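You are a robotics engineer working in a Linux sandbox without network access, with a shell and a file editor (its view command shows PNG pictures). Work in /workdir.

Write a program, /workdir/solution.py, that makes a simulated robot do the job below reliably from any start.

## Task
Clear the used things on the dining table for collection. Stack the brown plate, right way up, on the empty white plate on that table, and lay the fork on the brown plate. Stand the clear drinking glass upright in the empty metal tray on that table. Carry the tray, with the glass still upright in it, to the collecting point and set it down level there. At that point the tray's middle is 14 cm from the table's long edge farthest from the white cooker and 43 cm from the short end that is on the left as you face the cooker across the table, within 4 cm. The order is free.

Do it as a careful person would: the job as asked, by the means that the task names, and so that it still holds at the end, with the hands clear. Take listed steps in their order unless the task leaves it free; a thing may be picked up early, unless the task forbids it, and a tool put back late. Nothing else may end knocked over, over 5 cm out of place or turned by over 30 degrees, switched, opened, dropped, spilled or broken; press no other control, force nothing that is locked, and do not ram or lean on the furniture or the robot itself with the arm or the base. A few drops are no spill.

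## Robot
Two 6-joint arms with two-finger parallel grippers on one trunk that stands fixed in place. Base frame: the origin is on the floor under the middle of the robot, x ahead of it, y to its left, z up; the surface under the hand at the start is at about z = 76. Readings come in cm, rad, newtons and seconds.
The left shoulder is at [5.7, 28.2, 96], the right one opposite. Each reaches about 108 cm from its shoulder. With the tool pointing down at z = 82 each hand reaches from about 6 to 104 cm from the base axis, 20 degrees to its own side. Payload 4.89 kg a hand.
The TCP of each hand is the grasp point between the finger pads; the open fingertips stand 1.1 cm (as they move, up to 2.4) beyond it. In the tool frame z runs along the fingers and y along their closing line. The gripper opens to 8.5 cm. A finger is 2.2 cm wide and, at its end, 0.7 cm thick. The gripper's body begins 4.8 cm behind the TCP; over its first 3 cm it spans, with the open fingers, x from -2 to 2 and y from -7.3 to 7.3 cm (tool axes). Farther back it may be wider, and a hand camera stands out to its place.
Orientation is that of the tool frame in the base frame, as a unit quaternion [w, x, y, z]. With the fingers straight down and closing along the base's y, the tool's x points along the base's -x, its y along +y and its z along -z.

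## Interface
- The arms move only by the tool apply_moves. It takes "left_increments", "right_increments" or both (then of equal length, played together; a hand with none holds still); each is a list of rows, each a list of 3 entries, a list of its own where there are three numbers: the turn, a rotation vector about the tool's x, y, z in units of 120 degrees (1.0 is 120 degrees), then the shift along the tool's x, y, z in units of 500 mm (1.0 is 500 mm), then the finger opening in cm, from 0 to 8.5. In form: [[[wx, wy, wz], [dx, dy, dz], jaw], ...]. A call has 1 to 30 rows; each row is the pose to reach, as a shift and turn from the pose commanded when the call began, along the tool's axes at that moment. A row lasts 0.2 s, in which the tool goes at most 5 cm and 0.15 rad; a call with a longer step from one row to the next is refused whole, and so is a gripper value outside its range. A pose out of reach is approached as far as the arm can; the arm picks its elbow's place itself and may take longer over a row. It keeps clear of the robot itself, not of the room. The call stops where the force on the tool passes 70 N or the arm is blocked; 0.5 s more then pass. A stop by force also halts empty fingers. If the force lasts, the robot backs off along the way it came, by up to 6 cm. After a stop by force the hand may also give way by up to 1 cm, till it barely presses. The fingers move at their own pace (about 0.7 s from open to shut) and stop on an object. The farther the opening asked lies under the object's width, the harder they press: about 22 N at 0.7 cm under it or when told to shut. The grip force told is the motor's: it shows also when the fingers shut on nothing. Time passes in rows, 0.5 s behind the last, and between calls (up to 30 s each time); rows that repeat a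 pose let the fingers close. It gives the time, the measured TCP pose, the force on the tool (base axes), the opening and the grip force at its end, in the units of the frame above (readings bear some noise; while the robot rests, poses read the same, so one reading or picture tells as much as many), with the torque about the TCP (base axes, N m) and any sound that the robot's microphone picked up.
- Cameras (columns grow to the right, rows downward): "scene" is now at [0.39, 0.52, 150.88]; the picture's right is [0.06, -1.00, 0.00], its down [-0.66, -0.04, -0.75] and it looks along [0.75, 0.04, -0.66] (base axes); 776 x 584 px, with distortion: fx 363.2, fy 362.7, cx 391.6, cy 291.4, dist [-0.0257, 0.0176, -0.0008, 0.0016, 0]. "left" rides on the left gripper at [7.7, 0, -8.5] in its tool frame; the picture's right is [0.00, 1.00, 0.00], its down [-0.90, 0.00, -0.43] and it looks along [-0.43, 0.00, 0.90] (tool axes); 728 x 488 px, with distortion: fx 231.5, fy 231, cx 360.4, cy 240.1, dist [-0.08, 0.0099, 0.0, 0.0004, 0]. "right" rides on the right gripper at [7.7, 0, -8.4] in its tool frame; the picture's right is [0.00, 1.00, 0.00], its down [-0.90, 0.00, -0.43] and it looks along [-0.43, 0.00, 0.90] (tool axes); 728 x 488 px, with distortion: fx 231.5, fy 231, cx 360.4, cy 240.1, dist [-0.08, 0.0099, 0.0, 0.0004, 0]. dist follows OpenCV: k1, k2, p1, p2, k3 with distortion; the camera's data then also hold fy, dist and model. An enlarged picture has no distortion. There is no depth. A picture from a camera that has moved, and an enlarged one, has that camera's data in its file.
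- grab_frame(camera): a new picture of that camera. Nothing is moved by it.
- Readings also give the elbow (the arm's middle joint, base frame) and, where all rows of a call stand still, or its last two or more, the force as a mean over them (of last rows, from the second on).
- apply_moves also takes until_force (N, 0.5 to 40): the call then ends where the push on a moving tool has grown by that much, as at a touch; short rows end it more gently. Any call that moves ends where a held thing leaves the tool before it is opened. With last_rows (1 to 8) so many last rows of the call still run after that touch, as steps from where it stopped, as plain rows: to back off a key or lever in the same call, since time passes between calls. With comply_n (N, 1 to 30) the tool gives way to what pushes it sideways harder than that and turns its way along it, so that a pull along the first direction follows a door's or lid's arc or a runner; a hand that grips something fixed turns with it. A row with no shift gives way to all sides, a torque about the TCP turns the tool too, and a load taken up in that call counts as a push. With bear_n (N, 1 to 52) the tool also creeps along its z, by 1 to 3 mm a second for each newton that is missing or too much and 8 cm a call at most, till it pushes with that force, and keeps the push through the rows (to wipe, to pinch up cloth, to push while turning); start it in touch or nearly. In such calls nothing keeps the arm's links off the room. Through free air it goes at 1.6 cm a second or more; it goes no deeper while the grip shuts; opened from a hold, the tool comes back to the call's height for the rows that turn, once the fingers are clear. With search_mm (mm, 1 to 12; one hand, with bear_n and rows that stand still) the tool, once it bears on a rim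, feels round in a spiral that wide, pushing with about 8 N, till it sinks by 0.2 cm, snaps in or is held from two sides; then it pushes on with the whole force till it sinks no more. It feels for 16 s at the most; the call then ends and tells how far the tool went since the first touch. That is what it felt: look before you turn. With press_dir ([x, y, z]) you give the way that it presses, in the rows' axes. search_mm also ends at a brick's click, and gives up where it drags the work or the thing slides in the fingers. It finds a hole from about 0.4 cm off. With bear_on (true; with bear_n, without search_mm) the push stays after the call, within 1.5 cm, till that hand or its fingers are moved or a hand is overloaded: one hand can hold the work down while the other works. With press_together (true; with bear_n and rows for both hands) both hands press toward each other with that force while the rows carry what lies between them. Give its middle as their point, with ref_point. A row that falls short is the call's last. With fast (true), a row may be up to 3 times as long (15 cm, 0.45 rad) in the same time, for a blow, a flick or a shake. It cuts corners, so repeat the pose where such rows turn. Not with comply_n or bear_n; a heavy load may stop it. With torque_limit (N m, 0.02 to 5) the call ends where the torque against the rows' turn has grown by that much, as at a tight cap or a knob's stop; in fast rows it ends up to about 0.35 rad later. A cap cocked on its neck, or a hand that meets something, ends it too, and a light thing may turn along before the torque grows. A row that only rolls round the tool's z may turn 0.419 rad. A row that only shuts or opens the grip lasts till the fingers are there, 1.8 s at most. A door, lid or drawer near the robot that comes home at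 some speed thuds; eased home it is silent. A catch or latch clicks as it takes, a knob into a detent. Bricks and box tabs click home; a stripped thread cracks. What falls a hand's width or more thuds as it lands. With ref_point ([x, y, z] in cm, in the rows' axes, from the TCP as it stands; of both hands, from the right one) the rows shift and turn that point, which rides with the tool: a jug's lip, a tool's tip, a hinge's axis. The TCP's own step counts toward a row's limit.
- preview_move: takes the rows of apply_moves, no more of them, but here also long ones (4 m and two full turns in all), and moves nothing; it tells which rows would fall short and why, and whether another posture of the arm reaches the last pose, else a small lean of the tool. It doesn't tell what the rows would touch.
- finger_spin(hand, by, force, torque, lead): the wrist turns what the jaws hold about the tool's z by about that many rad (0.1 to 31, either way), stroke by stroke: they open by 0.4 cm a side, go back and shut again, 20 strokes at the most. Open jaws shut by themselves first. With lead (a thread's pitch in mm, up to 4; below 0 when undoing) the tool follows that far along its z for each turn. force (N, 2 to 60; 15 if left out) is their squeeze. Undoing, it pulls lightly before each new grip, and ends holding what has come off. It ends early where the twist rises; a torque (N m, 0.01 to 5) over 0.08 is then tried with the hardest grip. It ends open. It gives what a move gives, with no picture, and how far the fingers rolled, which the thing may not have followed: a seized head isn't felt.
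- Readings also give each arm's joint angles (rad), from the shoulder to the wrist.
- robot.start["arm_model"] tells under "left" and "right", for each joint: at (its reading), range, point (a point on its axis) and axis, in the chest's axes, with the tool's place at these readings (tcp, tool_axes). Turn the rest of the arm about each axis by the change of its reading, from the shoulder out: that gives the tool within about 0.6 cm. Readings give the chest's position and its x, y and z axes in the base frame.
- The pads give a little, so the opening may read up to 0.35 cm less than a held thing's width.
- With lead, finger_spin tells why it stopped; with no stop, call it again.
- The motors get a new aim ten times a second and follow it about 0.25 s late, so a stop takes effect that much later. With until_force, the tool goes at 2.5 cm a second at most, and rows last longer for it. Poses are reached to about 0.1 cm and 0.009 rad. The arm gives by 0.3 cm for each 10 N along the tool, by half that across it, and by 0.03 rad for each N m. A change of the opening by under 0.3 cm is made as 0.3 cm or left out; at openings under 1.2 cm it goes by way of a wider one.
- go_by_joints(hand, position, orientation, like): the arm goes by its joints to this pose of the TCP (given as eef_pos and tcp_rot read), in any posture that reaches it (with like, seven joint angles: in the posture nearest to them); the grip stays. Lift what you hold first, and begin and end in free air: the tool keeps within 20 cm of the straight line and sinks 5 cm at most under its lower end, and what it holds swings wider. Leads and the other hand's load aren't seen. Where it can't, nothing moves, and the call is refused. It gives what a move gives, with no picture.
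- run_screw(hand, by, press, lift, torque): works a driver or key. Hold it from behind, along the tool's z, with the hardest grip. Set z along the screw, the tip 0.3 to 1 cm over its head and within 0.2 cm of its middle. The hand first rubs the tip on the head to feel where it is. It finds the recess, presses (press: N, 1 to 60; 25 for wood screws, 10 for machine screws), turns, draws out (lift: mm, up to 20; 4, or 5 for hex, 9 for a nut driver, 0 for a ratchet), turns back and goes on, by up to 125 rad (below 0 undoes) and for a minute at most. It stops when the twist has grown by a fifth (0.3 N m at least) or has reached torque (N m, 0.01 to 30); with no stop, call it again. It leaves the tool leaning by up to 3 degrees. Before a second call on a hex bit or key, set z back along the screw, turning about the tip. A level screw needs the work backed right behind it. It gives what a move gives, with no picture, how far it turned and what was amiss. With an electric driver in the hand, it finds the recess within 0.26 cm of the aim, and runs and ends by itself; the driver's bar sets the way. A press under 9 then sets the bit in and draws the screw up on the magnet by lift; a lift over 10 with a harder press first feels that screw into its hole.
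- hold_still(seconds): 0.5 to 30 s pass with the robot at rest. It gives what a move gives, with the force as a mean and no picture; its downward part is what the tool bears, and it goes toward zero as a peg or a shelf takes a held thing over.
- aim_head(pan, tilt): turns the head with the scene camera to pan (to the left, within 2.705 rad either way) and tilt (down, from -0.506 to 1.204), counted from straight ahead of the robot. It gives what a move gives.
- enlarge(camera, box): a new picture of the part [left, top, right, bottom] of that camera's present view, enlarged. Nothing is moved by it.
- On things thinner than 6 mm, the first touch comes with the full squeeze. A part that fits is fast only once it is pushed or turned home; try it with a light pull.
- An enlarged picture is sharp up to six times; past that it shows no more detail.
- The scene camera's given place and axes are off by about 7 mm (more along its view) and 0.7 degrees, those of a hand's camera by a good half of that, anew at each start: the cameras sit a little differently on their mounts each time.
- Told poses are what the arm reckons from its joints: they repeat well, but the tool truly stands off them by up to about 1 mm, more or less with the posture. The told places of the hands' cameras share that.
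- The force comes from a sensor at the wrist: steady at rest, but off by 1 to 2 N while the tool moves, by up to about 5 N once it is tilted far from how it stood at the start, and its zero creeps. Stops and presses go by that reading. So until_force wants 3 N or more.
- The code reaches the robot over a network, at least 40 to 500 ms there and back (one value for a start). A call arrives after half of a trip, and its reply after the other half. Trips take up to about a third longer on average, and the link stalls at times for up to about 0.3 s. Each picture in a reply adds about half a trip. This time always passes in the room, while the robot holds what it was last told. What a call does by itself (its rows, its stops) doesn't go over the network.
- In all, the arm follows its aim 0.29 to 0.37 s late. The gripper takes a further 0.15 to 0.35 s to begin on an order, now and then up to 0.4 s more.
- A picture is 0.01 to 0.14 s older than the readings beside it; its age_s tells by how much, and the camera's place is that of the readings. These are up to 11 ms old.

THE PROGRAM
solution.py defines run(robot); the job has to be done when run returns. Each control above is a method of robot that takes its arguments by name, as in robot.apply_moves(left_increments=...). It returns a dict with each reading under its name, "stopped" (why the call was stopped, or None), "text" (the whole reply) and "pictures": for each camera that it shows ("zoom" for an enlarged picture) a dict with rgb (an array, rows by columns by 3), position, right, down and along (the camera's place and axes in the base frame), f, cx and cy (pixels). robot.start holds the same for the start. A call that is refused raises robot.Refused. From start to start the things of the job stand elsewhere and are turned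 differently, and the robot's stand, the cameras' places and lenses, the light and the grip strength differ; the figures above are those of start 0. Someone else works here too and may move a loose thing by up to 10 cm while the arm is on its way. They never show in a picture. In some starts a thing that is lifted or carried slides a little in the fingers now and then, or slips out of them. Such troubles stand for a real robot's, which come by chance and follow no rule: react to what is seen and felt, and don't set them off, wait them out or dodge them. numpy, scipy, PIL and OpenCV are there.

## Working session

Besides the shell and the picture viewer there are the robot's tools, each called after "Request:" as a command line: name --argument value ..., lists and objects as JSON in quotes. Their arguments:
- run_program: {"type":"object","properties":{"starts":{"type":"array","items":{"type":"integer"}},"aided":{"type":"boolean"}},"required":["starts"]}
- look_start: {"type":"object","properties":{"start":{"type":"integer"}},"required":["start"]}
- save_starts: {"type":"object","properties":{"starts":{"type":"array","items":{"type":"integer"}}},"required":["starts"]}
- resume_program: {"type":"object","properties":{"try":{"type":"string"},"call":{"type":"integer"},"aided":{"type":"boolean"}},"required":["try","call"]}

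Start 0 reads:
clock: 0.0
left_eef_pos: [59.03, 27.26, 105.95]
left_tcp_rot: [0.0, 0.0, 1.0, 0.0]
left_force: [0.0, 0.0, 0.0]
left_moment: [0.0, 0.0, 0.0]
left_finger_gap: 8.5
left_grasp_force: 0.0
left_joint angles: [0.024, 0.119, 0.0, 1.66, 1.778, 1.571, 0.024]
left_elbow: [10.98, 41.19, 138.2]
right_eef_pos: [52.05, -20.83, 104.47]
right_tcp_rot: [0.0, 0.001, 1.0, 0.0]
right_force: [0.0, 0.0, 0.0]
right_moment: [0.0, 0.0, 0.0]
right_finger_gap: 8.5
right_grasp_force: 0.2
right_joint angles: [0.164, 0.021, 0.0, 1.803, 1.824, 1.571, 0.164]
right_elbow: [6.82, -41.2, 138.52]
chest position: [0.02, -0.0, 96.0]
chest axes: [[1.0, -0.0002, 0.0], [0.0002, 1.0, 0.0], [0.0, 0.0, 1.0]]
head pan, tilt: [0.058, 0.723]
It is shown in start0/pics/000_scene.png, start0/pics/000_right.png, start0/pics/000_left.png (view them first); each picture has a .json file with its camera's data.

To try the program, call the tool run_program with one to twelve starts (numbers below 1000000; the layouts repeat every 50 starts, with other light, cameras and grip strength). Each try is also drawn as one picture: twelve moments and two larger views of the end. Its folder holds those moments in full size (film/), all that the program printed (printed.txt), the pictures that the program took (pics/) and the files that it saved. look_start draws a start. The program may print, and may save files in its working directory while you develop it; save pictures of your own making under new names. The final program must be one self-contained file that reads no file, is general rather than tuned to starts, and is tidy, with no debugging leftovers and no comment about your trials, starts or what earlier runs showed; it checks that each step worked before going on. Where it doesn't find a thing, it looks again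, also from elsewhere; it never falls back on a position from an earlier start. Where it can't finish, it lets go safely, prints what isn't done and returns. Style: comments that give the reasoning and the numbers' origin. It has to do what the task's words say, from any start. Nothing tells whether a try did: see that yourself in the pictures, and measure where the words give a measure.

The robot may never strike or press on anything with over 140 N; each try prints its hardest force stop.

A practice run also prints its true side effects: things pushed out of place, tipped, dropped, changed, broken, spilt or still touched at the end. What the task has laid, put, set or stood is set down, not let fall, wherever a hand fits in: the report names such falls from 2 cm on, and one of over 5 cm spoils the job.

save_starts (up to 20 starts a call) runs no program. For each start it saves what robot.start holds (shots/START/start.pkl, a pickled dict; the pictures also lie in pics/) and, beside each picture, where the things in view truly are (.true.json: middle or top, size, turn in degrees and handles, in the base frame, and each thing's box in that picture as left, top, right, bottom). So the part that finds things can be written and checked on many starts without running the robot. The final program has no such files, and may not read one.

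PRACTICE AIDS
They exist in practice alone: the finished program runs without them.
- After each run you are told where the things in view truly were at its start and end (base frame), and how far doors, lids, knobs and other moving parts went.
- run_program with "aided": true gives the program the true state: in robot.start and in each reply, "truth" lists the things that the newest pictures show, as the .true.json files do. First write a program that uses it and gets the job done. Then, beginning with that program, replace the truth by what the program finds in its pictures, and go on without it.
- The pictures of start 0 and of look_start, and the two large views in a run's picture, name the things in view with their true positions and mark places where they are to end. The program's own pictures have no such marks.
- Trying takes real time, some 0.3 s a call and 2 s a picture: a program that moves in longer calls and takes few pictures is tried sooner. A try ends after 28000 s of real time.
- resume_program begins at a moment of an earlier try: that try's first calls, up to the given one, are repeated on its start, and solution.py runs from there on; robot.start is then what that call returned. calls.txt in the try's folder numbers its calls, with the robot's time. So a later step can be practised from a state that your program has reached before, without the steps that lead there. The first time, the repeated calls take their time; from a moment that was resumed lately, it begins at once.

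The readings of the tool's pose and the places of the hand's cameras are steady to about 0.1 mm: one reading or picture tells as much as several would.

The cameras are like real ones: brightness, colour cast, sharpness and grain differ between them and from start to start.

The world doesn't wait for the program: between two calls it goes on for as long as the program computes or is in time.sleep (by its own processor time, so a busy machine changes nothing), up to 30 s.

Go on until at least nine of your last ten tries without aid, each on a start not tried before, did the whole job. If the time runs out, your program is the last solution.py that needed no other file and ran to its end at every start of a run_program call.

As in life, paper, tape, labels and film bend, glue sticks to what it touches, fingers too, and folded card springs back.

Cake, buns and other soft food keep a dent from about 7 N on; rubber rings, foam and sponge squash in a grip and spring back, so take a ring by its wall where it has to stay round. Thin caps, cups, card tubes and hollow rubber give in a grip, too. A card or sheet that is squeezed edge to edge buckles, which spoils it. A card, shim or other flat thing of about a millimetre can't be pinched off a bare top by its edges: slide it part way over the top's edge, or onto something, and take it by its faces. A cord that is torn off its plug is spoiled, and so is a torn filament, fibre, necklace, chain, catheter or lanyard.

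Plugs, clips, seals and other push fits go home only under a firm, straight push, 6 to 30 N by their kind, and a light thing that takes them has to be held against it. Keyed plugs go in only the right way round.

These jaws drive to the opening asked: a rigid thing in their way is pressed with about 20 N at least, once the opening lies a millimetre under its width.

```bash
cd /workdir; ls -laR . | head -50; cat start0/pics/*.json; nproc; free -g; python3 -c "import cv2, numpy, scipy; print(cv2.__version__, numpy.__version__, scipy.__version__)"; pip list 2>/dev/null
```

```text
.:
total 16
drwxr-xr-x  4 agent agent 4096 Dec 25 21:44 .
drwxr-xr-x 22 root  root  4096 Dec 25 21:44 ..
drwxr-xr-x  2 agent agent 4096 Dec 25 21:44 pics
drwxr-xr-x  3 agent agent 4096 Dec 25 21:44 start0

./pics:
total 8
drwxr-xr-x 2 agent agent 4096 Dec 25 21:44 .
drwxr-xr-x 4 agent agent 4096 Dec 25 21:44 ..

./start0:
total 12
drwxr-xr-x 3 agent agent 4096 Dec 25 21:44 .
drwxr-xr-x 4 agent agent 4096 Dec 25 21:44 ..
drwxr-xr-x 2 agent agent 4096 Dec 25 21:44 pics

./start0/pics:
total 1680
drwxr-xr-x 2 agent agent   4096 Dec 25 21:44 .
drwxr-xr-x 3 agent agent   4096 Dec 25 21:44 ..
-rw-r--r-- 1 agent agent    266 Jan  1  1970 000_left.json
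-rw-r--r-- 1 agent agent 475460 Jan  1  1970 000_left.png
-rw-r--r-- 1 agent agent    265 Jan  1  1970 000_right.json
-rw-r--r-- 1 agent agent 511675 Jan  1  1970 000_right.png
-rw-r--r-- 1 agent agent    272 Jan  1  1970 000_scene.json
-rw-r--r-- 1 agent agent 706147 Jan  1  1970 000_scene.png
{"position": [51.3, 27.28, 114.45], "right": [0.0008, 1.0, -0.0008], "down": [0.9029, -0.0004, 0.4298], "along": [0.4298, -0.001, -0.9029], "f": 231.5, "cx": 360.4, "cy": 240.1, "fy": 231.0, "dist": [-0.08, 0.0099, 0.0, 0.0004, 0], "model": "radial", "age_s": 0.052}{"position": [44.5, -20.83, 112.86], "right": [0.0016, 1.0, 0.0001], "down": [0.903, -0.0014, 0.4297], "along": [0.4297, -0.0006, -0.903], "f": 231.5, "cx": 360.4, "cy": 240.1, "fy": 231.0, "dist": [-0.08, 0.0099, 0.0, 0.0004, 0], "model": "radial", "age_s": 0.031}{"position": [0.39, 0.52, 150.88], "right": [0.0569, -0.9984, 0.0], "down": [-0.6608, -0.0377, -0.7496], "along": [0.7484, 0.0427, -0.6619], "f": 363.2, "cx": 391.6, "cy": 291.4, "fy": 362.7, "dist": [-0.0257, 0.0176, -0.0008, 0.0016, 0], "model": "radial", "age_s": 0.05}2
               total        used        free      shared  buff/cache   available
Mem:               3           0           3           0           0           3
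Swap:              0           0           0
4.12.0 2.3.5 1.16.1
```

View /workdir/start0/pics/000_scene.png

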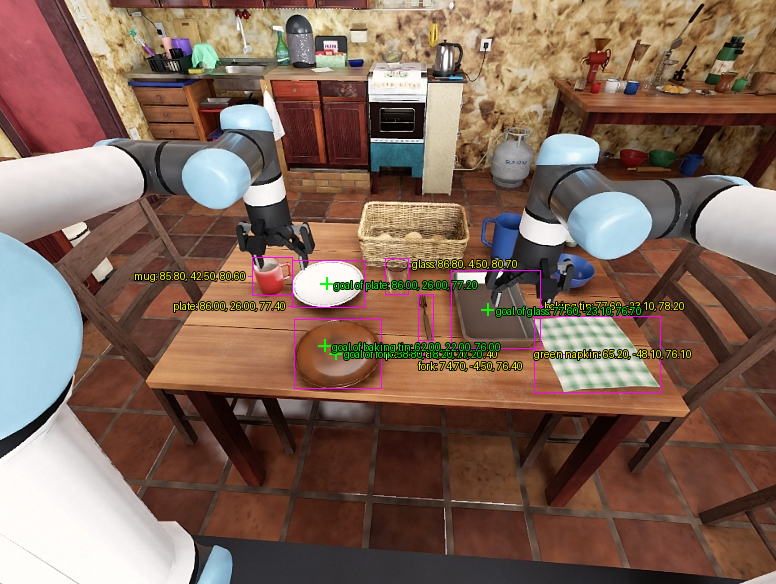

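View /workdir/start0/pics/000_right.png

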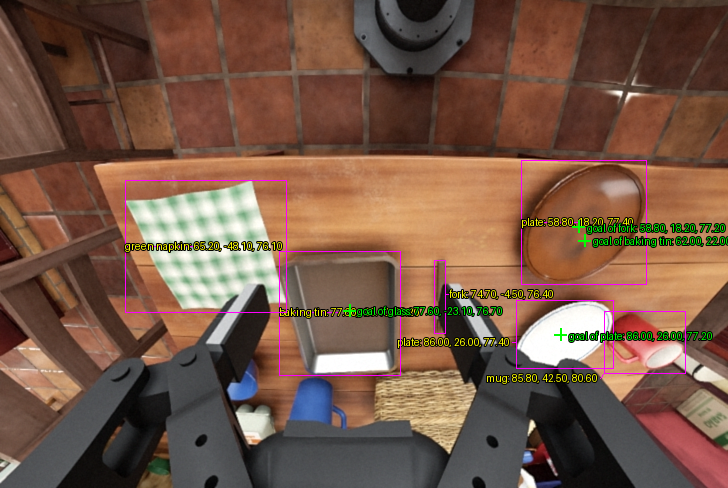

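View /workdir/start0/pics/000_left.png

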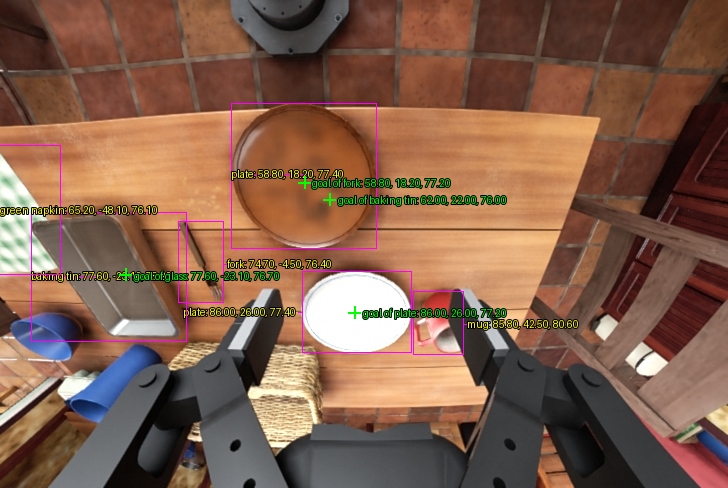

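Request:
save_starts --starts '[0,1,2,3,4,5,6,7,8,9,10,11,12,13,14,15,16,17,18,19]'

```text
shots/0: start.pkl, pics/000_scene.true.json, pics/000_right.true.json, pics/000_left.true.json
shots/1: start.pkl, pics/000_scene.true.json, pics/000_right.true.json, pics/000_left.true.json
shots/2: start.pkl, pics/000_scene.true.json, pics/000_right.true.json, pics/000_left.true.json
shots/3: start.pkl, pics/000_scene.true.json, pics/000_right.true.json, pics/000_left.true.json
shots/4: start.pkl, pics/000_scene.true.json, pics/000_right.true.json, pics/000_left.true.json
shots/5: start.pkl, pics/000_scene.true.json, pics/000_right.true.json, pics/000_left.true.json
shots/6: start.pkl, pics/000_scene.true.json, pics/000_right.true.json, pics/000_left.true.json
shots/7: start.pkl, pics/000_scene.true.json, pics/000_right.true.json, pics/000_left.true.json
shots/8: start.pkl, pics/000_scene.true.json, pics/000_right.true.json, pics/000_left.true.json
shots/9: start.pkl, pics/000_scene.true.json, pics/000_right.true.json, pics/000_left.true.json
shots/10: start.pkl, pics/000_scene.true.json, pics/000_right.true.json, pics/000_left.true.json
shots/11: start.pkl, pics/000_scene.true.json, pics/000_right.true.json, pics/000_left.true.json
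shots/12: start.pkl, pics/000_scene.true.json, pics/000_right.true.json, pics/000_left.true.json
shots/13: start.pkl, pics/000_scene.true.json, pics/000_right.true.json, pics/000_left.true.json
shots/14: start.pkl, pics/000_scene.true.json, pics/000_right.true.json, pics/000_left.true.json
shots/15: start.pkl, pics/000_scene.true.json, pics/000_right.true.json, pics/000_left.true.json
shots/16: start.pkl, pics/000_scene.true.json, pics/000_right.true.json, pics/000_left.true.json
shots/17: start.pkl, pics/000_scene.true.json, pics/000_right.true.json, pics/000_left.true.json
shots/18: start.pkl, pics/000_scene.true.json, pics/000_right.true.json, pics/000_left.true.json
shots/19: start.pkl, pics/000_scene.true.json, pics/000_right.true.json, pics/000_left.true.json
```

```bash
cd /workdir; ls shots/0 shots/0/pics; cat shots/0/pics/000_scene.true.json; echo; python3 -c "
import pickle
d=pickle.load(open('shots/0/start.pkl','rb'))
for k,v in d.items():
    if k=='pictures':
        for kk,vv in v.items(): print(kk,{a:(b if a!='rgb' else b.shape) for a,b in vv.items()})
    else: print(k,':',v)
"
```

```text
shots/0:
pics
start.pkl

shots/0/pics:
000_left.json
000_left.png
000_left.true.json
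000_right.json
000_right.png
000_right.true.json
000_scene.json
000_scene.png
000_scene.true.json
{"time_s": 0.0, "things": [{"name": "plate", "centre": [58.8, 18.2, 77.4], "size": [22.4, 21.3, 2.7], "yaw": -97.0, "tilt": 0, "foot_top_z": [76.0, 78.7], "box": [294, 319, 381, 388]}, {"name": "plate", "centre": [86.0, 26.0, 77.4], "size": [22.4, 21.3, 2.7], "yaw": -90.0, "tilt": 0, "foot_top_z": [76.0, 78.7], "box": [292, 260, 364, 307]}, {"name": "fork", "centre": [74.7, -4.5, 76.4], "size": [18.2, 2.2, 0.9], "yaw": 7.0, "tilt": 0, "foot_top_z": [76.0, 76.9], "box": [418, 294, 433, 340]}, {"name": "glass", "centre": [86.8, 4.5, 80.7], "size": [6.8, 6.5, 9.5], "yaw": -109.0, "tilt": 0, "foot_top_z": [76.0, 85.5], "box": [385, 258, 408, 294]}, {"name": "baking tin", "centre": [77.6, -23.1, 78.2], "size": [28.0, 19.0, 4.5], "yaw": 4.0, "tilt": 0, "foot_top_z": [76.0, 80.5], "box": [451, 270, 540, 348]}, {"name": "dinner place", "top": [65.0, 30.0, 76.0], "size": [40.0, 28.0], "yaw": -90.0}, {"name": "mug", "centre": [85.8, 42.5, 80.6], "size": [11.4, 7.7, 9.2], "yaw": -60.0, "tilt": 0, "foot_top_z": [76.0, 85.2], "box": [252, 257, 292, 295]}, {"name": "green napkin", "centre": [65.2, -48.1, 76.1], "corners": [[78.2, -58.5, 76.1], [75.3, -34.8, 76.6], [51.3, -37.4, 76.1], [54.2, -61.2, 76.1]], "top_z": 76.6, "own_corners": [[51.3, -37.4, 76.1], [54.2, -61.2, 76.1], [78.2, -58.5, 76.1], [75.3, -34.8, 76.6]], "lies_open": 1.0, "box": [534, 316, 660, 392]}]}
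stopped : None
text : clock: 0.0
left_eef_pos: [59.03, 27.26, 105.95]
left_tcp_rot: [0.0, 0.0, 1.0, 0.0]
left_force: [0.0, 0.0, 0.0]
left_moment: [0.0, 0.0, 0.0]
left_finger_gap: 8.5
left_grasp_force: 0.0
left_joint angles: [0.024, 0.119, 0.0, 1.66, 1.778, 1.571, 0.024]
left_elbow: [10.98, 41.19, 138.2]
right_eef_pos: [52.05, -20.83, 104.47]
right_tcp_rot: [0.0, 0.001, 1.0, 0.0]
right_force: [0.0, 0.0, 0.0]
right_moment: [0.0, 0.0, 0.0]
right_finger_gap: 8.5
right_grasp_force: 0.2
right_joint angles: [0.164, 0.021, 0.0, 1.803, 1.824, 1.571, 0.164]
right_elbow: [6.82, -41.2, 138.52]
chest position: [0.02, -0.0, 96.0]
chest axes: [[1.0, -0.0002, 0.0], [0.0002, 1.0, 0.0], [0.0, 0.0, 1.0]]
head pan, tilt: [0.058, 0.723]
clock : 0.0
left_eef_pos : [59.03, 27.26, 105.95]
left_tcp_rot : [0.0, 0.0, 1.0, 0.0]
left_force : [0.0, 0.0, 0.0]
left_moment : [0.0, 0.0, 0.0]
left_finger_gap : 8.5
left_grasp_force : 0.0
left_joint angles : [0.024, 0.119, 0.0, 1.66, 1.778, 1.571, 0.024]
left_elbow : [10.98, 41.19, 138.2]
right_eef_pos : [52.05, -20.83, 104.47]
right_tcp_rot : [0.0, 0.001, 1.0, 0.0]
right_force : [0.0, 0.0, 0.0]
right_moment : [0.0, 0.0, 0.0]
right_finger_gap : 8.5
right_grasp_force : 0.2
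right_joint angles : [0.164, 0.021, 0.0, 1.803, 1.824, 1.571, 0.164]
right_elbow : [6.82, -41.2, 138.52]
chest position : [0.02, -0.0, 96.0]
chest axes : [[1.0, -0.0002, 0.0], [0.0002, 1.0, 0.0], [0.0, 0.0, 1.0]]
head pan, tilt : [0.058, 0.723]
scene {'position': array([  0.39,   0.52, 150.88]), 'right': array([ 0.0569, -0.9984,  0.    ]), 'down': array([-0.6608, -0.0377, -0.7496]), 'along': array([ 0.7484,  0.0427, -0.6619]), 'f': 363.2, 'cx': 391.6, 'cy': 291.4, 'fy': 362.7, 'dist': array([-0.0257,  0.0176, -0.0008,  0.0016,  0.    ]), 'model': 'radial', 'age_s': 0.05, 'rgb': (584, 776, 3)}
right {'position': array([ 44.5 , -20.83, 112.86]), 'right': array([1.6e-03, 1.0e+00, 1.0e-04]), 'down': array([ 0.903 , -0.0014,  0.4297]), 'along': array([ 4.297e-01, -6.000e-04, -9.030e-01]), 'f': 231.5, 'cx': 360.4, 'cy': 240.1, 'fy': 231.0, 'dist': array([-0.08  ,  0.0099,  0.    ,  0.0004,  0.    ]), 'model': 'radial', 'age_s': 0.031, 'rgb': (488, 728, 3)}
left {'position': array([ 51.3 ,  27.28, 114.45]), 'right': array([ 8.e-04,  1.e+00, -8.e-04]), 'down': array([ 9.029e-01, -4.000e-04,  4.298e-01]), 'along': array([ 0.4298, -0.001 , -0.9029]), 'f': 231.5, 'cx': 360.4, 'cy': 240.1, 'fy': 231.0, 'dist': array([-0.08  ,  0.0099,  0.    ,  0.0004,  0.    ]), 'model': 'radial', 'age_s': 0.052, 'rgb': (488, 728, 3)}
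arm_model : {'left': {'at': [0.02478, 0.11781, 0.0, 1.65963, 1.77797, 1.57027, 0.02513], 'range': [[-2.96706, 2.96706], [-1.65806, 1.95477], [0.0, 0.0], [0.03491, 2.86234], [-1.15192, 4.76475], [-2.96706, 2.96706], [-3.05433, 3.05433]], 'point': [[6.0, 42.0, 0.0], [5.66, 28.2, 0.0], [5.66, 28.2, 0.0], [10.98, 41.18, 42.21], [49.33, 40.23, 34.16], [49.02, 27.53, 34.16], [59.02, 27.28, 24.17]], 'axis': [[0.0, 0.0, -1.0], [0.0247, 0.9997, 0.0], [0.0, 0.0, 0.0], [0.0247, 0.9997, 0.0], [-0.0247, -0.9997, 0.0], [0.9997, -0.0247, 0.0004], [-0.0004, 0.0005, 1.0]], 'slides': [False, False, False, False, False, False, False], 'tcp': [59.03, 27.27, 9.96], 'tool_axes': [[-1.0, -0.0003, -0.0004], [-0.0003, 1.0, -0.0005], [0.0004, -0.0005, -1.0]]}, 'right': {'at': [0.16354, 0.02182, 0.0, 1.8024, 1.82457, 1.57062, 0.16406], 'range': [[-2.96706, 2.96706], [-1.65806, 1.95477], [0.0, 0.0], [0.03491, 2.86234], [-1.15192, 4.76475], [-2.96706, 2.96706], [-3.05433, 3.05433]], 'point': [[6.0, -42.0, 0.0], [3.75, -28.38, 0.0], [3.75, -28.38, 0.0], [6.8, -41.16, 42.49], [44.24, -34.98, 32.66], [42.18, -22.45, 32.66], [52.05, -20.82, 22.67]], 'axis': [[0.0, 0.0, 1.0], [-0.1627, 0.9867, 0.0], [0.0, 0.0, 0.0], [-0.1627, 0.9867, 0.0], [0.1627, -0.9867, 0.0], [-0.9867, -0.1627, -0.0004], [0.0004, 0.0003, -1.0]], 'slides': [False, False, False, False, False, False, False], 'tcp': [52.05, -20.82, 8.46], 'tool_axes': [[-1.0, 0.0007, -0.0004], [0.0007, 1.0, 0.0003], [0.0004, 0.0003, -1.0]]}}
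```

Request:
save_starts --starts '[20,21,22,23,24,25,26,27,28,29,30,31,32,33,34,35,36,37,38,39]'

```text
shots/20: start.pkl, pics/000_scene.true.json, pics/000_right.true.json, pics/000_left.true.json
shots/21: start.pkl, pics/000_scene.true.json, pics/000_right.true.json, pics/000_left.true.json
shots/22: start.pkl, pics/000_scene.true.json, pics/000_right.true.json, pics/000_left.true.json
shots/23: start.pkl, pics/000_scene.true.json, pics/000_right.true.json, pics/000_left.true.json
shots/24: start.pkl, pics/000_scene.true.json, pics/000_right.true.json, pics/000_left.true.json
shots/25: start.pkl, pics/000_scene.true.json, pics/000_right.true.json, pics/000_left.true.json
shots/26: start.pkl, pics/000_scene.true.json, pics/000_right.true.json, pics/000_left.true.json
shots/27: start.pkl, pics/000_scene.true.json, pics/000_right.true.json, pics/000_left.true.json
shots/28: start.pkl, pics/000_scene.true.json, pics/000_right.true.json, pics/000_left.true.json
shots/29: start.pkl, pics/000_scene.true.json, pics/000_right.true.json, pics/000_left.true.json
shots/30: start.pkl, pics/000_scene.true.json, pics/000_right.true.json, pics/000_left.true.json
shots/31: start.pkl, pics/000_scene.true.json, pics/000_right.true.json, pics/000_left.true.json
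shots/32: start.pkl, pics/000_scene.true.json, pics/000_right.true.json, pics/000_left.true.json
shots/33: start.pkl, pics/000_scene.true.json, pics/000_right.true.json, pics/000_left.true.json
shots/34: start.pkl, pics/000_scene.true.json, pics/000_right.true.json, pics/000_left.true.json
shots/35: start.pkl, pics/000_scene.true.json, pics/000_right.true.json, pics/000_left.true.json
shots/36: start.pkl, pics/000_scene.true.json, pics/000_right.true.json, pics/000_left.true.json
shots/37: start.pkl, pics/000_scene.true.json, pics/000_right.true.json, pics/000_left.true.json
shots/38: start.pkl, pics/000_scene.true.json, pics/000_right.true.json, pics/000_left.true.json
shots/39: start.pkl, pics/000_scene.true.json, pics/000_right.true.json, pics/000_left.true.json
```

```bash
cd /workdir; mkdir -p tools view; cat > tools/sheet.py <<'E'
import sys,cv2,numpy as np
def sheet(ims,cols,out,scale=1.0):
    ims=[cv2.resize(i,None,fx=scale,fy=scale,interpolation=cv2.INTER_AREA) if scale!=1 else i for i in ims]
    h=max(i.shape[0] for i in ims); w=max(i.shape[1] for i in ims)
    rows=(len(ims)+cols-1)//cols
    S=np.zeros((rows*h,cols*w,3),np.uint8)
    for k,i in enumerate(ims):
        S[k//cols*h:k//cols*h+i.shape[0],k%cols*w:k%cols*w+i.shape[1]]=i
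    cv2.imwrite(out,S)
E
python3 -c "
import sys; sys.path.insert(0,'tools')
from sheet import *
ims=[]
for s in range(1,13):
    i=cv2.imread(f'shots/{s}/pics/000_scene.png')[120:480,60:740].copy()
    cv2.putText(i,str(s),(5,25),0,0.9,(0,255,255),2); ims.append(i)
sheet(ims,3,'view/a.png',0.9)
"
python3 - <<'E'
import json,pickle
for s in range(20):
    T={}
    for c in ['scene','left','right']:
        for t in json.load(open(f'/workdir/shots/{s}/pics/000_{c}.true.json'))['things']:
            T[(t['name'],tuple(t.get('centre',t.get('top'))))]=t
    d=pickle.load(open(f'/workdir/shots/{s}/start.pkl','rb'))
    print(s,d['left_eef_pos'],d['right_eef_pos'],d['head pan, tilt'],d['pictures']['scene']['position'])
    print('   ','; '.join(f"{k[0]} {k[1]} {t.get('yaw')} {t.get('size')}" for k,t in T.items()))
E
```

```text
0 [59.03, 27.26, 105.95] [52.05, -20.83, 104.47] [0.058, 0.723] [  0.39   0.52 150.88]
    plate (58.8, 18.2, 77.4) -97.0 [22.4, 21.3, 2.7]; plate (86.0, 26.0, 77.4) -90.0 [22.4, 21.3, 2.7]; fork (74.7, -4.5, 76.4) 7.0 [18.2, 2.2, 0.9]; glass (86.8, 4.5, 80.7) -109.0 [6.8, 6.5, 9.5]; baking tin (77.6, -23.1, 78.2) 4.0 [28.0, 19.0, 4.5]; dinner place (65.0, 30.0, 76.0) -90.0 [40.0, 28.0]; mug (85.8, 42.5, 80.6) -60.0 [11.4, 7.7, 9.2]; green napkin (65.2, -48.1, 76.1) None None
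1 [53.85, 15.69, 110.71] [57.05, -26.38, 101.51] [-0.061, 0.969] [ -0.99  -0.46 148.82]
    plate (65.0, 16.0, 77.4) -90.0 [22.4, 21.3, 2.7]; plate (91.0, 26.0, 77.4) -90.0 [22.4, 21.3, 2.7]; fork (76.7, -0.2, 76.4) -10.0 [18.2, 2.2, 0.9]; glass (80.0, -10.8, 80.7) 42.0 [6.8, 6.5, 9.5]; baking tin (75.9, -35.1, 78.3) -176.0 [28.0, 19.0, 4.5]; dinner place (70.0, 30.0, 76.0) -90.0 [40.0, 28.0]; green napkin (70.2, -48.1, 76.1) None None
2 [66.72, 32.35, 110.03] [60.0, -19.05, 101.47] [0.03, 0.716] [  0.44   0.27 150.94]
    plate (63.1, 16.0, 77.4) 170.0 [22.4, 21.3, 2.7]; plate (91.0, 26.0, 77.4) -90.0 [22.4, 21.3, 2.7]; fork (77.1, -0.5, 76.4) -170.0 [18.2, 2.2, 0.9]; glass (84.4, -9.6, 80.7) -68.0 [6.8, 6.5, 9.5]; baking tin (69.4, -28.6, 78.3) -10.0 [28.0, 19.0, 4.5]; dinner place (70.0, 30.0, 76.0) -90.0 [40.0, 28.0]; mug (90.8, 42.5, 80.6) -60.0 [11.4, 7.7, 9.2]; green napkin (70.2, -48.1, 76.1) None None
3 [59.61, 26.63, 104.44] [65.42, -31.53, 108.31] [-0.021, 0.908] [ -0.59  -0.17 149.3 ]
    plate (60.0, 11.0, 77.4) -90.0 [22.4, 21.3, 2.7]; plate (86.0, 21.0, 77.4) -90.0 [22.4, 21.3, 2.7]; fork (64.0, -6.1, 76.4) -90.0 [18.2, 2.2, 0.9]; glass (80.8, -10.5, 80.7) 90.0 [6.8, 6.5, 9.5]; baking tin (72.9, -29.0, 78.2) -166.0 [28.0, 19.0, 4.5]; dinner place (65.0, 25.0, 76.0) -90.0 [40.0, 28.0]; mug (85.8, 37.5, 80.6) -60.0 [11.4, 7.7, 9.2]; green napkin (65.2, -53.1, 76.1) None None
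4 [64.96, 29.1, 105.67] [54.11, -14.65, 102.67] [0.044, 0.925] [ -0.7    0.34 149.17]
    plate (65.0, 21.0, 77.4) -90.0 [22.4, 21.3, 2.7]; plate (91.0, 31.0, 77.4) -90.0 [22.4, 21.3, 2.7]; fork (69.1, 2.5, 76.4) 159.0 [18.2, 2.2, 0.9]; glass (93.8, 9.3, 80.7) -99.0 [6.8, 6.5, 9.5]; baking tin (78.6, -24.9, 78.3) 171.0 [28.0, 19.0, 4.5]; dinner place (70.0, 35.0, 76.0) -90.0 [40.0, 28.0]; mug (90.8, 47.5, 80.6) -60.0 [11.4, 7.7, 9.2]; green napkin (70.2, -43.1, 76.1) None None
5 [54.57, 12.76, 111.33] [67.86, -31.45, 107.35] [-0.101, 0.761] [  0.19  -0.89 150.54]
    plate (60.0, 11.0, 77.4) -90.0 [22.4, 21.3, 2.7]; plate (86.0, 21.0, 77.4) -90.0 [22.4, 21.3, 2.7]; fork (64.5, -12.6, 76.4) 94.0 [18.2, 2.2, 0.9]; glass (75.1, -9.8, 80.7) -143.0 [6.8, 6.5, 9.5]; baking tin (63.0, -34.1, 78.3) -175.0 [28.0, 19.0, 4.5]; dinner place (65.0, 25.0, 76.0) -90.0 [40.0, 28.0]; green napkin (65.2, -53.1, 76.1) None None
6 [54.97, 28.39, 105.31] [53.61, -16.3, 110.99] [-0.002, 0.787] [ 1.0000e-01 -1.0000e-02  1.5031e+02]
    plate (65.0, 16.0, 77.4) -90.0 [22.4, 21.3, 2.7]; plate (91.0, 26.0, 77.4) -90.0 [22.4, 21.3, 2.7]; fork (69.0, -1.1, 76.4) -90.0 [18.2, 2.2, 0.9]; glass (85.8, -3.9, 80.7) 108.0 [6.8, 6.5, 9.5]; baking tin (69.0, -27.5, 78.3) -156.0 [28.0, 19.0, 4.5]; dinner place (70.0, 30.0, 76.0) -90.0 [40.0, 28.0]
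7 [51.61, 21.91, 110.65] [69.9, -34.72, 102.44] [0.023, 0.89] [ -0.48   0.18 149.45]
    plate (57.1, 15.7, 77.4) -176.0 [22.4, 21.3, 2.7]; plate (86.0, 21.0, 77.4) -90.0 [22.4, 21.3, 2.7]; fork (66.2, -7.6, 76.4) 34.0 [18.2, 2.2, 0.9]; glass (88.2, -3.9, 80.7) -31.0 [6.8, 6.5, 9.5]; baking tin (58.9, -31.5, 78.3) 87.0 [28.0, 19.0, 4.5]; dinner place (65.0, 25.0, 76.0) -90.0 [40.0, 28.0]; green napkin (65.2, -53.1, 76.1) None None; bowl (94.0, -55.0, 79.1) -90.0 [14.0, 13.3, 6.1]; milk jug (106.1, -35.1, 83.5) -120.0 [15.5, 10.5, 15.0]
8 [58.51, 24.57, 107.81] [56.53, -20.66, 111.16] [-0.007, 0.775] [ 1.6000e-01 -6.0000e-02  1.5041e+02]
    plate (60.0, 16.0, 77.4) -90.0 [22.4, 21.3, 2.7]; plate (86.0, 26.0, 77.4) -90.0 [22.4, 21.3, 2.7]; fork (74.8, -6.2, 76.4) -88.0 [18.2, 2.2, 0.9]; glass (87.7, -13.8, 80.7) 115.0 [6.8, 6.5, 9.5]; baking tin (72.1, -29.7, 78.3) 2.0 [28.0, 19.0, 4.5]; dinner place (65.0, 30.0, 76.0) -90.0 [40.0, 28.0]; mug (85.8, 42.5, 80.6) -60.0 [11.4, 7.7, 9.2]
9 [57.91, 27.26, 101.26] [69.23, -29.38, 103.42] [0.073, 0.791] [6.0000e-02 6.4000e-01 1.5028e+02]
    plate (59.2, 13.8, 77.4) -109.0 [22.4, 21.3, 2.7]; plate (86.0, 26.0, 77.4) -90.0 [22.4, 21.3, 2.7]; fork (79.5, -3.9, 76.4) 6.0 [18.2, 2.2, 0.9]; glass (76.8, -11.4, 80.7) 168.0 [6.8, 6.5, 9.5]; baking tin (58.0, -24.5, 78.3) 81.0 [28.0, 19.0, 4.5]; dinner place (65.0, 30.0, 76.0) -90.0 [40.0, 28.0]; green napkin (65.2, -48.1, 76.1) None None; mug (85.8, 42.5, 80.6) -60.0 [11.4, 7.7, 9.2]; bowl (94.0, -50.0, 79.1) -90.0 [14.0, 13.3, 6.1]; milk jug (106.1, -30.1, 83.5) -120.0 [15.5, 10.5, 15.0]
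10 [58.06, 22.85, 105.98] [66.69, -35.68, 104.14] [0.063, 0.934] [ -0.77   0.48 149.09]
    plate (53.8, 18.8, 77.4) 84.0 [22.4, 21.3, 2.7]; plate (81.0, 21.0, 77.4) -90.0 [22.4, 21.3, 2.7]; fork (56.9, -9.0, 76.4) -20.0 [18.2, 2.2, 0.9]; glass (76.4, -9.8, 80.7) -152.0 [6.8, 6.5, 9.5]; baking tin (56.5, -33.1, 78.3) -110.0 [28.0, 19.0, 4.5]; dinner place (60.0, 25.0, 76.0) -90.0 [40.0, 28.0]; green napkin (60.2, -53.1, 76.1) None None; mug (80.8, 37.5, 80.6) -60.0 [11.4, 7.7, 9.2]; bowl (89.0, -55.0, 79.1) -90.0 [14.0, 13.3, 6.1]; milk jug (101.1, -35.1, 83.5) -120.0 [15.5, 10.5, 15.0]
11 [62.43, 35.51, 110.66] [50.81, -23.79, 107.82] [0.099, 0.733] [  0.32   0.89 150.79]
    plate (60.0, 16.0, 77.4) -90.0 [22.4, 21.3, 2.7]; plate (86.0, 26.0, 77.4) -90.0 [22.4, 21.3, 2.7]; fork (66.5, -3.2, 76.4) -152.0 [18.2, 2.2, 0.9]; glass (88.2, 7.6, 80.7) -82.0 [6.8, 6.5, 9.5]; baking tin (66.1, -27.3, 78.3) -9.0 [28.0, 19.0, 4.5]; dinner place (65.0, 30.0, 76.0) -90.0 [40.0, 28.0]; mug (85.8, 42.5, 80.6) -60.0 [11.4, 7.7, 9.2]; green napkin (65.2, -48.1, 76.1) None None
12 [61.29, 33.9, 101.22] [68.63, -25.4, 101.84] [0.033, 0.916] [ -0.64   0.27 149.23]
    plate (65.0, 21.0, 77.4) -90.0 [22.4, 21.3, 2.7]; plate (91.0, 31.0, 77.4) -90.0 [22.4, 21.3, 2.7]; fork (81.2, -2.5, 76.4) -104.0 [18.2, 2.2, 0.9]; glass (92.8, -7.4, 80.7) -65.0 [6.8, 6.5, 9.5]; baking tin (64.3, -14.5, 78.2) -80.0 [28.0, 19.0, 4.5]; dinner place (70.0, 35.0, 76.0) -90.0 [40.0, 28.0]; green napkin (70.2, -43.1, 76.1) None None; mug (90.8, 47.5, 80.6) -60.0 [11.4, 7.7, 9.2]; bowl (99.0, -45.0, 79.1) -90.0 [14.0, 13.3, 6.1]
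13 [53.58, 16.35, 108.69] [60.46, -31.85, 111.4] [-0.072, 0.632] [  0.77  -0.67 151.72]
    plate (64.8, 4.9, 77.4) -168.0 [22.4, 21.3, 2.7]; plate (91.0, 21.0, 77.4) -90.0 [22.4, 21.3, 2.7]; fork (81.6, -11.2, 76.4) 6.0 [18.2, 2.2, 0.9]; glass (92.5, 1.8, 80.7) -78.0 [6.8, 6.5, 9.5]; baking tin (82.4, -32.4, 78.3) -89.0 [28.0, 19.0, 4.5]; dinner place (70.0, 25.0, 76.0) -90.0 [40.0, 28.0]; green napkin (70.2, -53.1, 76.1) None None
14 [58.06, 32.25, 100.71] [57.69, -16.79, 104.38] [0.281, 0.817] [ -0.39   2.38 150.06]
    plate (60.0, 21.0, 77.4) -90.0 [22.4, 21.3, 2.7]; plate (86.0, 31.0, 77.4) -90.0 [22.4, 21.3, 2.7]; fork (67.8, 1.5, 76.4) 6.0 [18.2, 2.2, 0.9]; glass (85.4, -16.0, 80.7) 174.0 [6.8, 6.5, 9.5]; baking tin (62.0, -20.0, 78.3) -90.0 [28.0, 19.0, 4.5]; dinner place (65.0, 35.0, 76.0) -90.0 [40.0, 28.0]; mug (85.8, 47.5, 80.6) -60.0 [11.4, 7.7, 9.2]; green napkin (65.2, -43.1, 76.1) None None
15 [59.61, 29.41, 107.41] [50.39, -24.5, 107.48] [0.045, 0.733] [  0.36   0.41 150.8 ]
    plate (58.5, 17.9, 77.4) 17.0 [22.4, 21.3, 2.7]; plate (86.0, 21.0, 77.4) -90.0 [22.4, 21.3, 2.7]; fork (61.8, -10.8, 76.4) 1.0 [18.2, 2.2, 0.9]; glass (78.4, 3.0, 80.7) -29.0 [6.8, 6.5, 9.5]; baking tin (59.6, -33.1, 78.3) -88.0 [28.0, 19.0, 4.5]; dinner place (65.0, 25.0, 76.0) -90.0 [40.0, 28.0]; mug (85.8, 37.5, 80.6) -60.0 [11.4, 7.7, 9.2]
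16 [63.79, 24.66, 107.1] [54.15, -14.59, 109.03] [0.075, 0.77] [  0.17   0.66 150.47]
    plate (60.0, 21.0, 77.4) -90.0 [22.4, 21.3, 2.7]; plate (86.0, 31.0, 77.4) -90.0 [22.4, 21.3, 2.7]; fork (66.2, -0.2, 76.4) -21.0 [18.2, 2.2, 0.9]; glass (84.6, -1.9, 80.7) -29.0 [6.8, 6.5, 9.5]; baking tin (61.8, -24.1, 78.3) 17.0 [28.0, 19.0, 4.5]; dinner place (65.0, 35.0, 76.0) -90.0 [40.0, 28.0]; mug (85.8, 47.5, 80.6) -60.0 [11.4, 7.7, 9.2]
17 [62.23, 32.33, 104.14] [55.02, -23.9, 108.82] [0.108, 0.937] [ -0.82   0.84 149.07]
    plate (60.0, 16.0, 77.4) -90.0 [22.4, 21.3, 2.7]; plate (86.0, 26.0, 77.4) -90.0 [22.4, 21.3, 2.7]; fork (64.0, -1.1, 76.4) -90.0 [18.2, 2.2, 0.9]; glass (82.7, 1.2, 80.7) 51.0 [6.8, 6.5, 9.5]; baking tin (68.2, -29.0, 78.3) 18.0 [28.0, 19.0, 4.5]; dinner place (65.0, 30.0, 76.0) -90.0 [40.0, 28.0]; mug (85.8, 42.5, 80.6) -60.0 [11.4, 7.7, 9.2]; green napkin (65.2, -48.1, 76.1) None None
18 [54.23, 14.22, 102.66] [61.52, -31.79, 111.3] [-0.003, 0.796] [ 5.0000e-02 -3.0000e-02  1.5024e+02]
    plate (53.2, 12.0, 77.4) -5.0 [22.4, 21.3, 2.7]; plate (81.0, 21.0, 77.4) -90.0 [22.4, 21.3, 2.7]; fork (58.0, -8.7, 76.4) 179.0 [18.2, 2.2, 0.9]; glass (79.2, -16.5, 80.7) 155.0 [6.8, 6.5, 9.5]; baking tin (60.9, -26.0, 78.2) -93.0 [28.0, 19.0, 4.5]; dinner place (60.0, 25.0, 76.0) -90.0 [40.0, 28.0]; green napkin (60.2, -53.1, 76.1) None None; mug (80.8, 37.5, 80.6) -60.0 [11.4, 7.7, 9.2]
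19 [69.38, 26.51, 102.52] [49.9, -25.59, 110.79] [-0.035, 0.749] [  0.59  -0.32 150.38]
    plate (58.5, 21.5, 77.4) -175.0 [22.4, 21.3, 2.7]; plate (86.0, 26.0, 77.4) -90.0 [22.4, 21.3, 2.7]; fork (66.0, -0.6, 76.4) 69.0 [18.2, 2.2, 0.9]; glass (88.4, -11.5, 80.7) -55.0 [6.8, 6.5, 9.5]; baking tin (63.4, -27.2, 78.3) -165.0 [28.0, 19.0, 4.5]; dinner place (65.0, 30.0, 76.0) -90.0 [40.0, 28.0]; mug (85.8, 42.5, 80.6) -60.0 [11.4, 7.7, 9.2]; green napkin (65.2, -48.1, 76.1) None None
```

View /workdir/view/a.png

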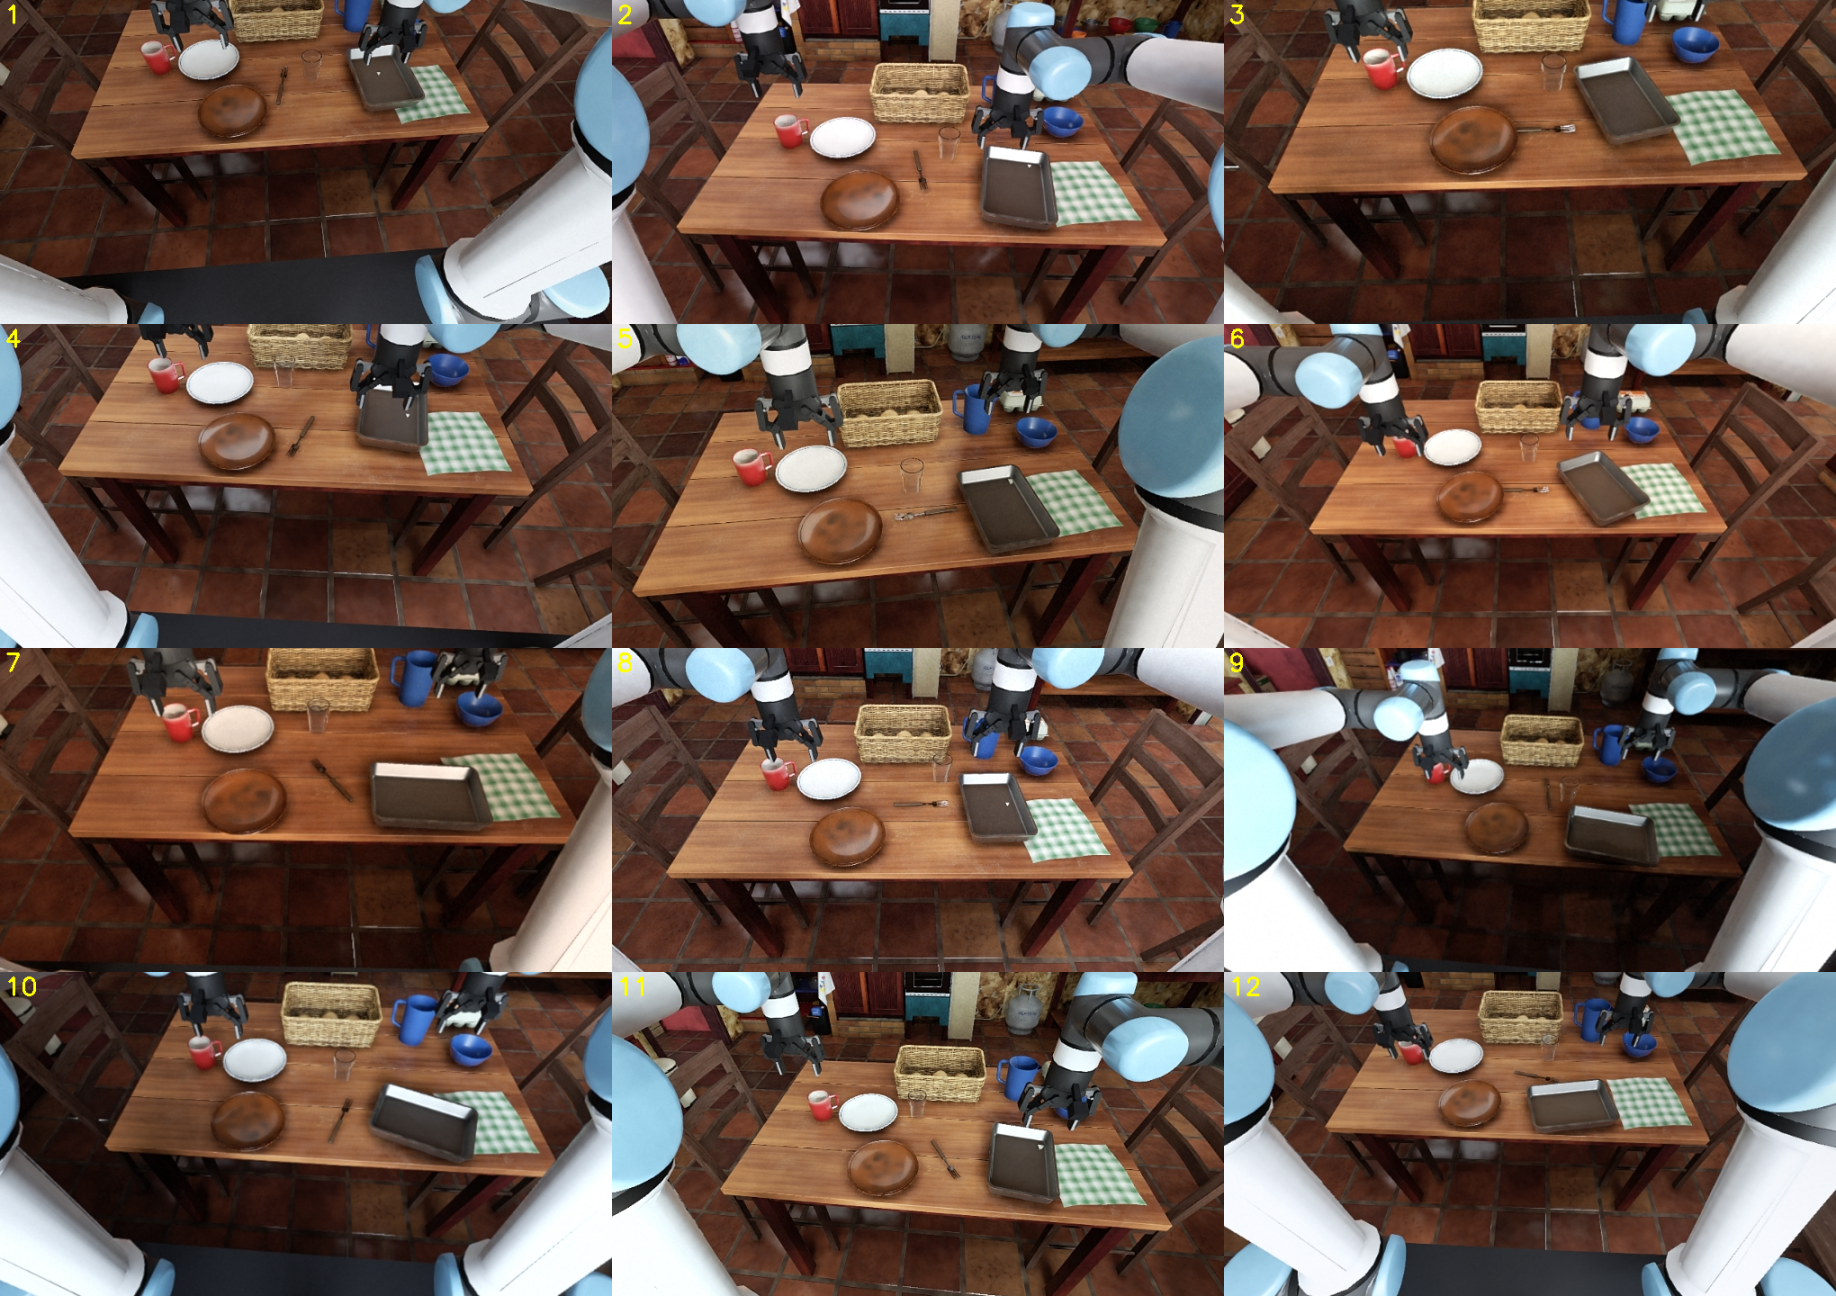

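Request:
save_starts --starts '[40,41,42,43,44,45,46,47,48,49]'

```text
shots/40: start.pkl, pics/000_scene.true.json, pics/000_right.true.json, pics/000_left.true.json
shots/41: start.pkl, pics/000_scene.true.json, pics/000_right.true.json, pics/000_left.true.json
shots/42: start.pkl, pics/000_scene.true.json, pics/000_right.true.json, pics/000_left.true.json
shots/43: start.pkl, pics/000_scene.true.json, pics/000_right.true.json, pics/000_left.true.json
shots/44: start.pkl, pics/000_scene.true.json, pics/000_right.true.json, pics/000_left.true.json
shots/45: start.pkl, pics/000_scene.true.json, pics/000_right.true.json, pics/000_left.true.json
shots/46: start.pkl, pics/000_scene.true.json, pics/000_right.true.json, pics/000_left.true.json
shots/47: start.pkl, pics/000_scene.true.json, pics/000_right.true.json, pics/000_left.true.json
shots/48: start.pkl, pics/000_scene.true.json, pics/000_right.true.json, pics/000_left.true.json
shots/49: start.pkl, pics/000_scene.true.json, pics/000_right.true.json, pics/000_left.true.json
```

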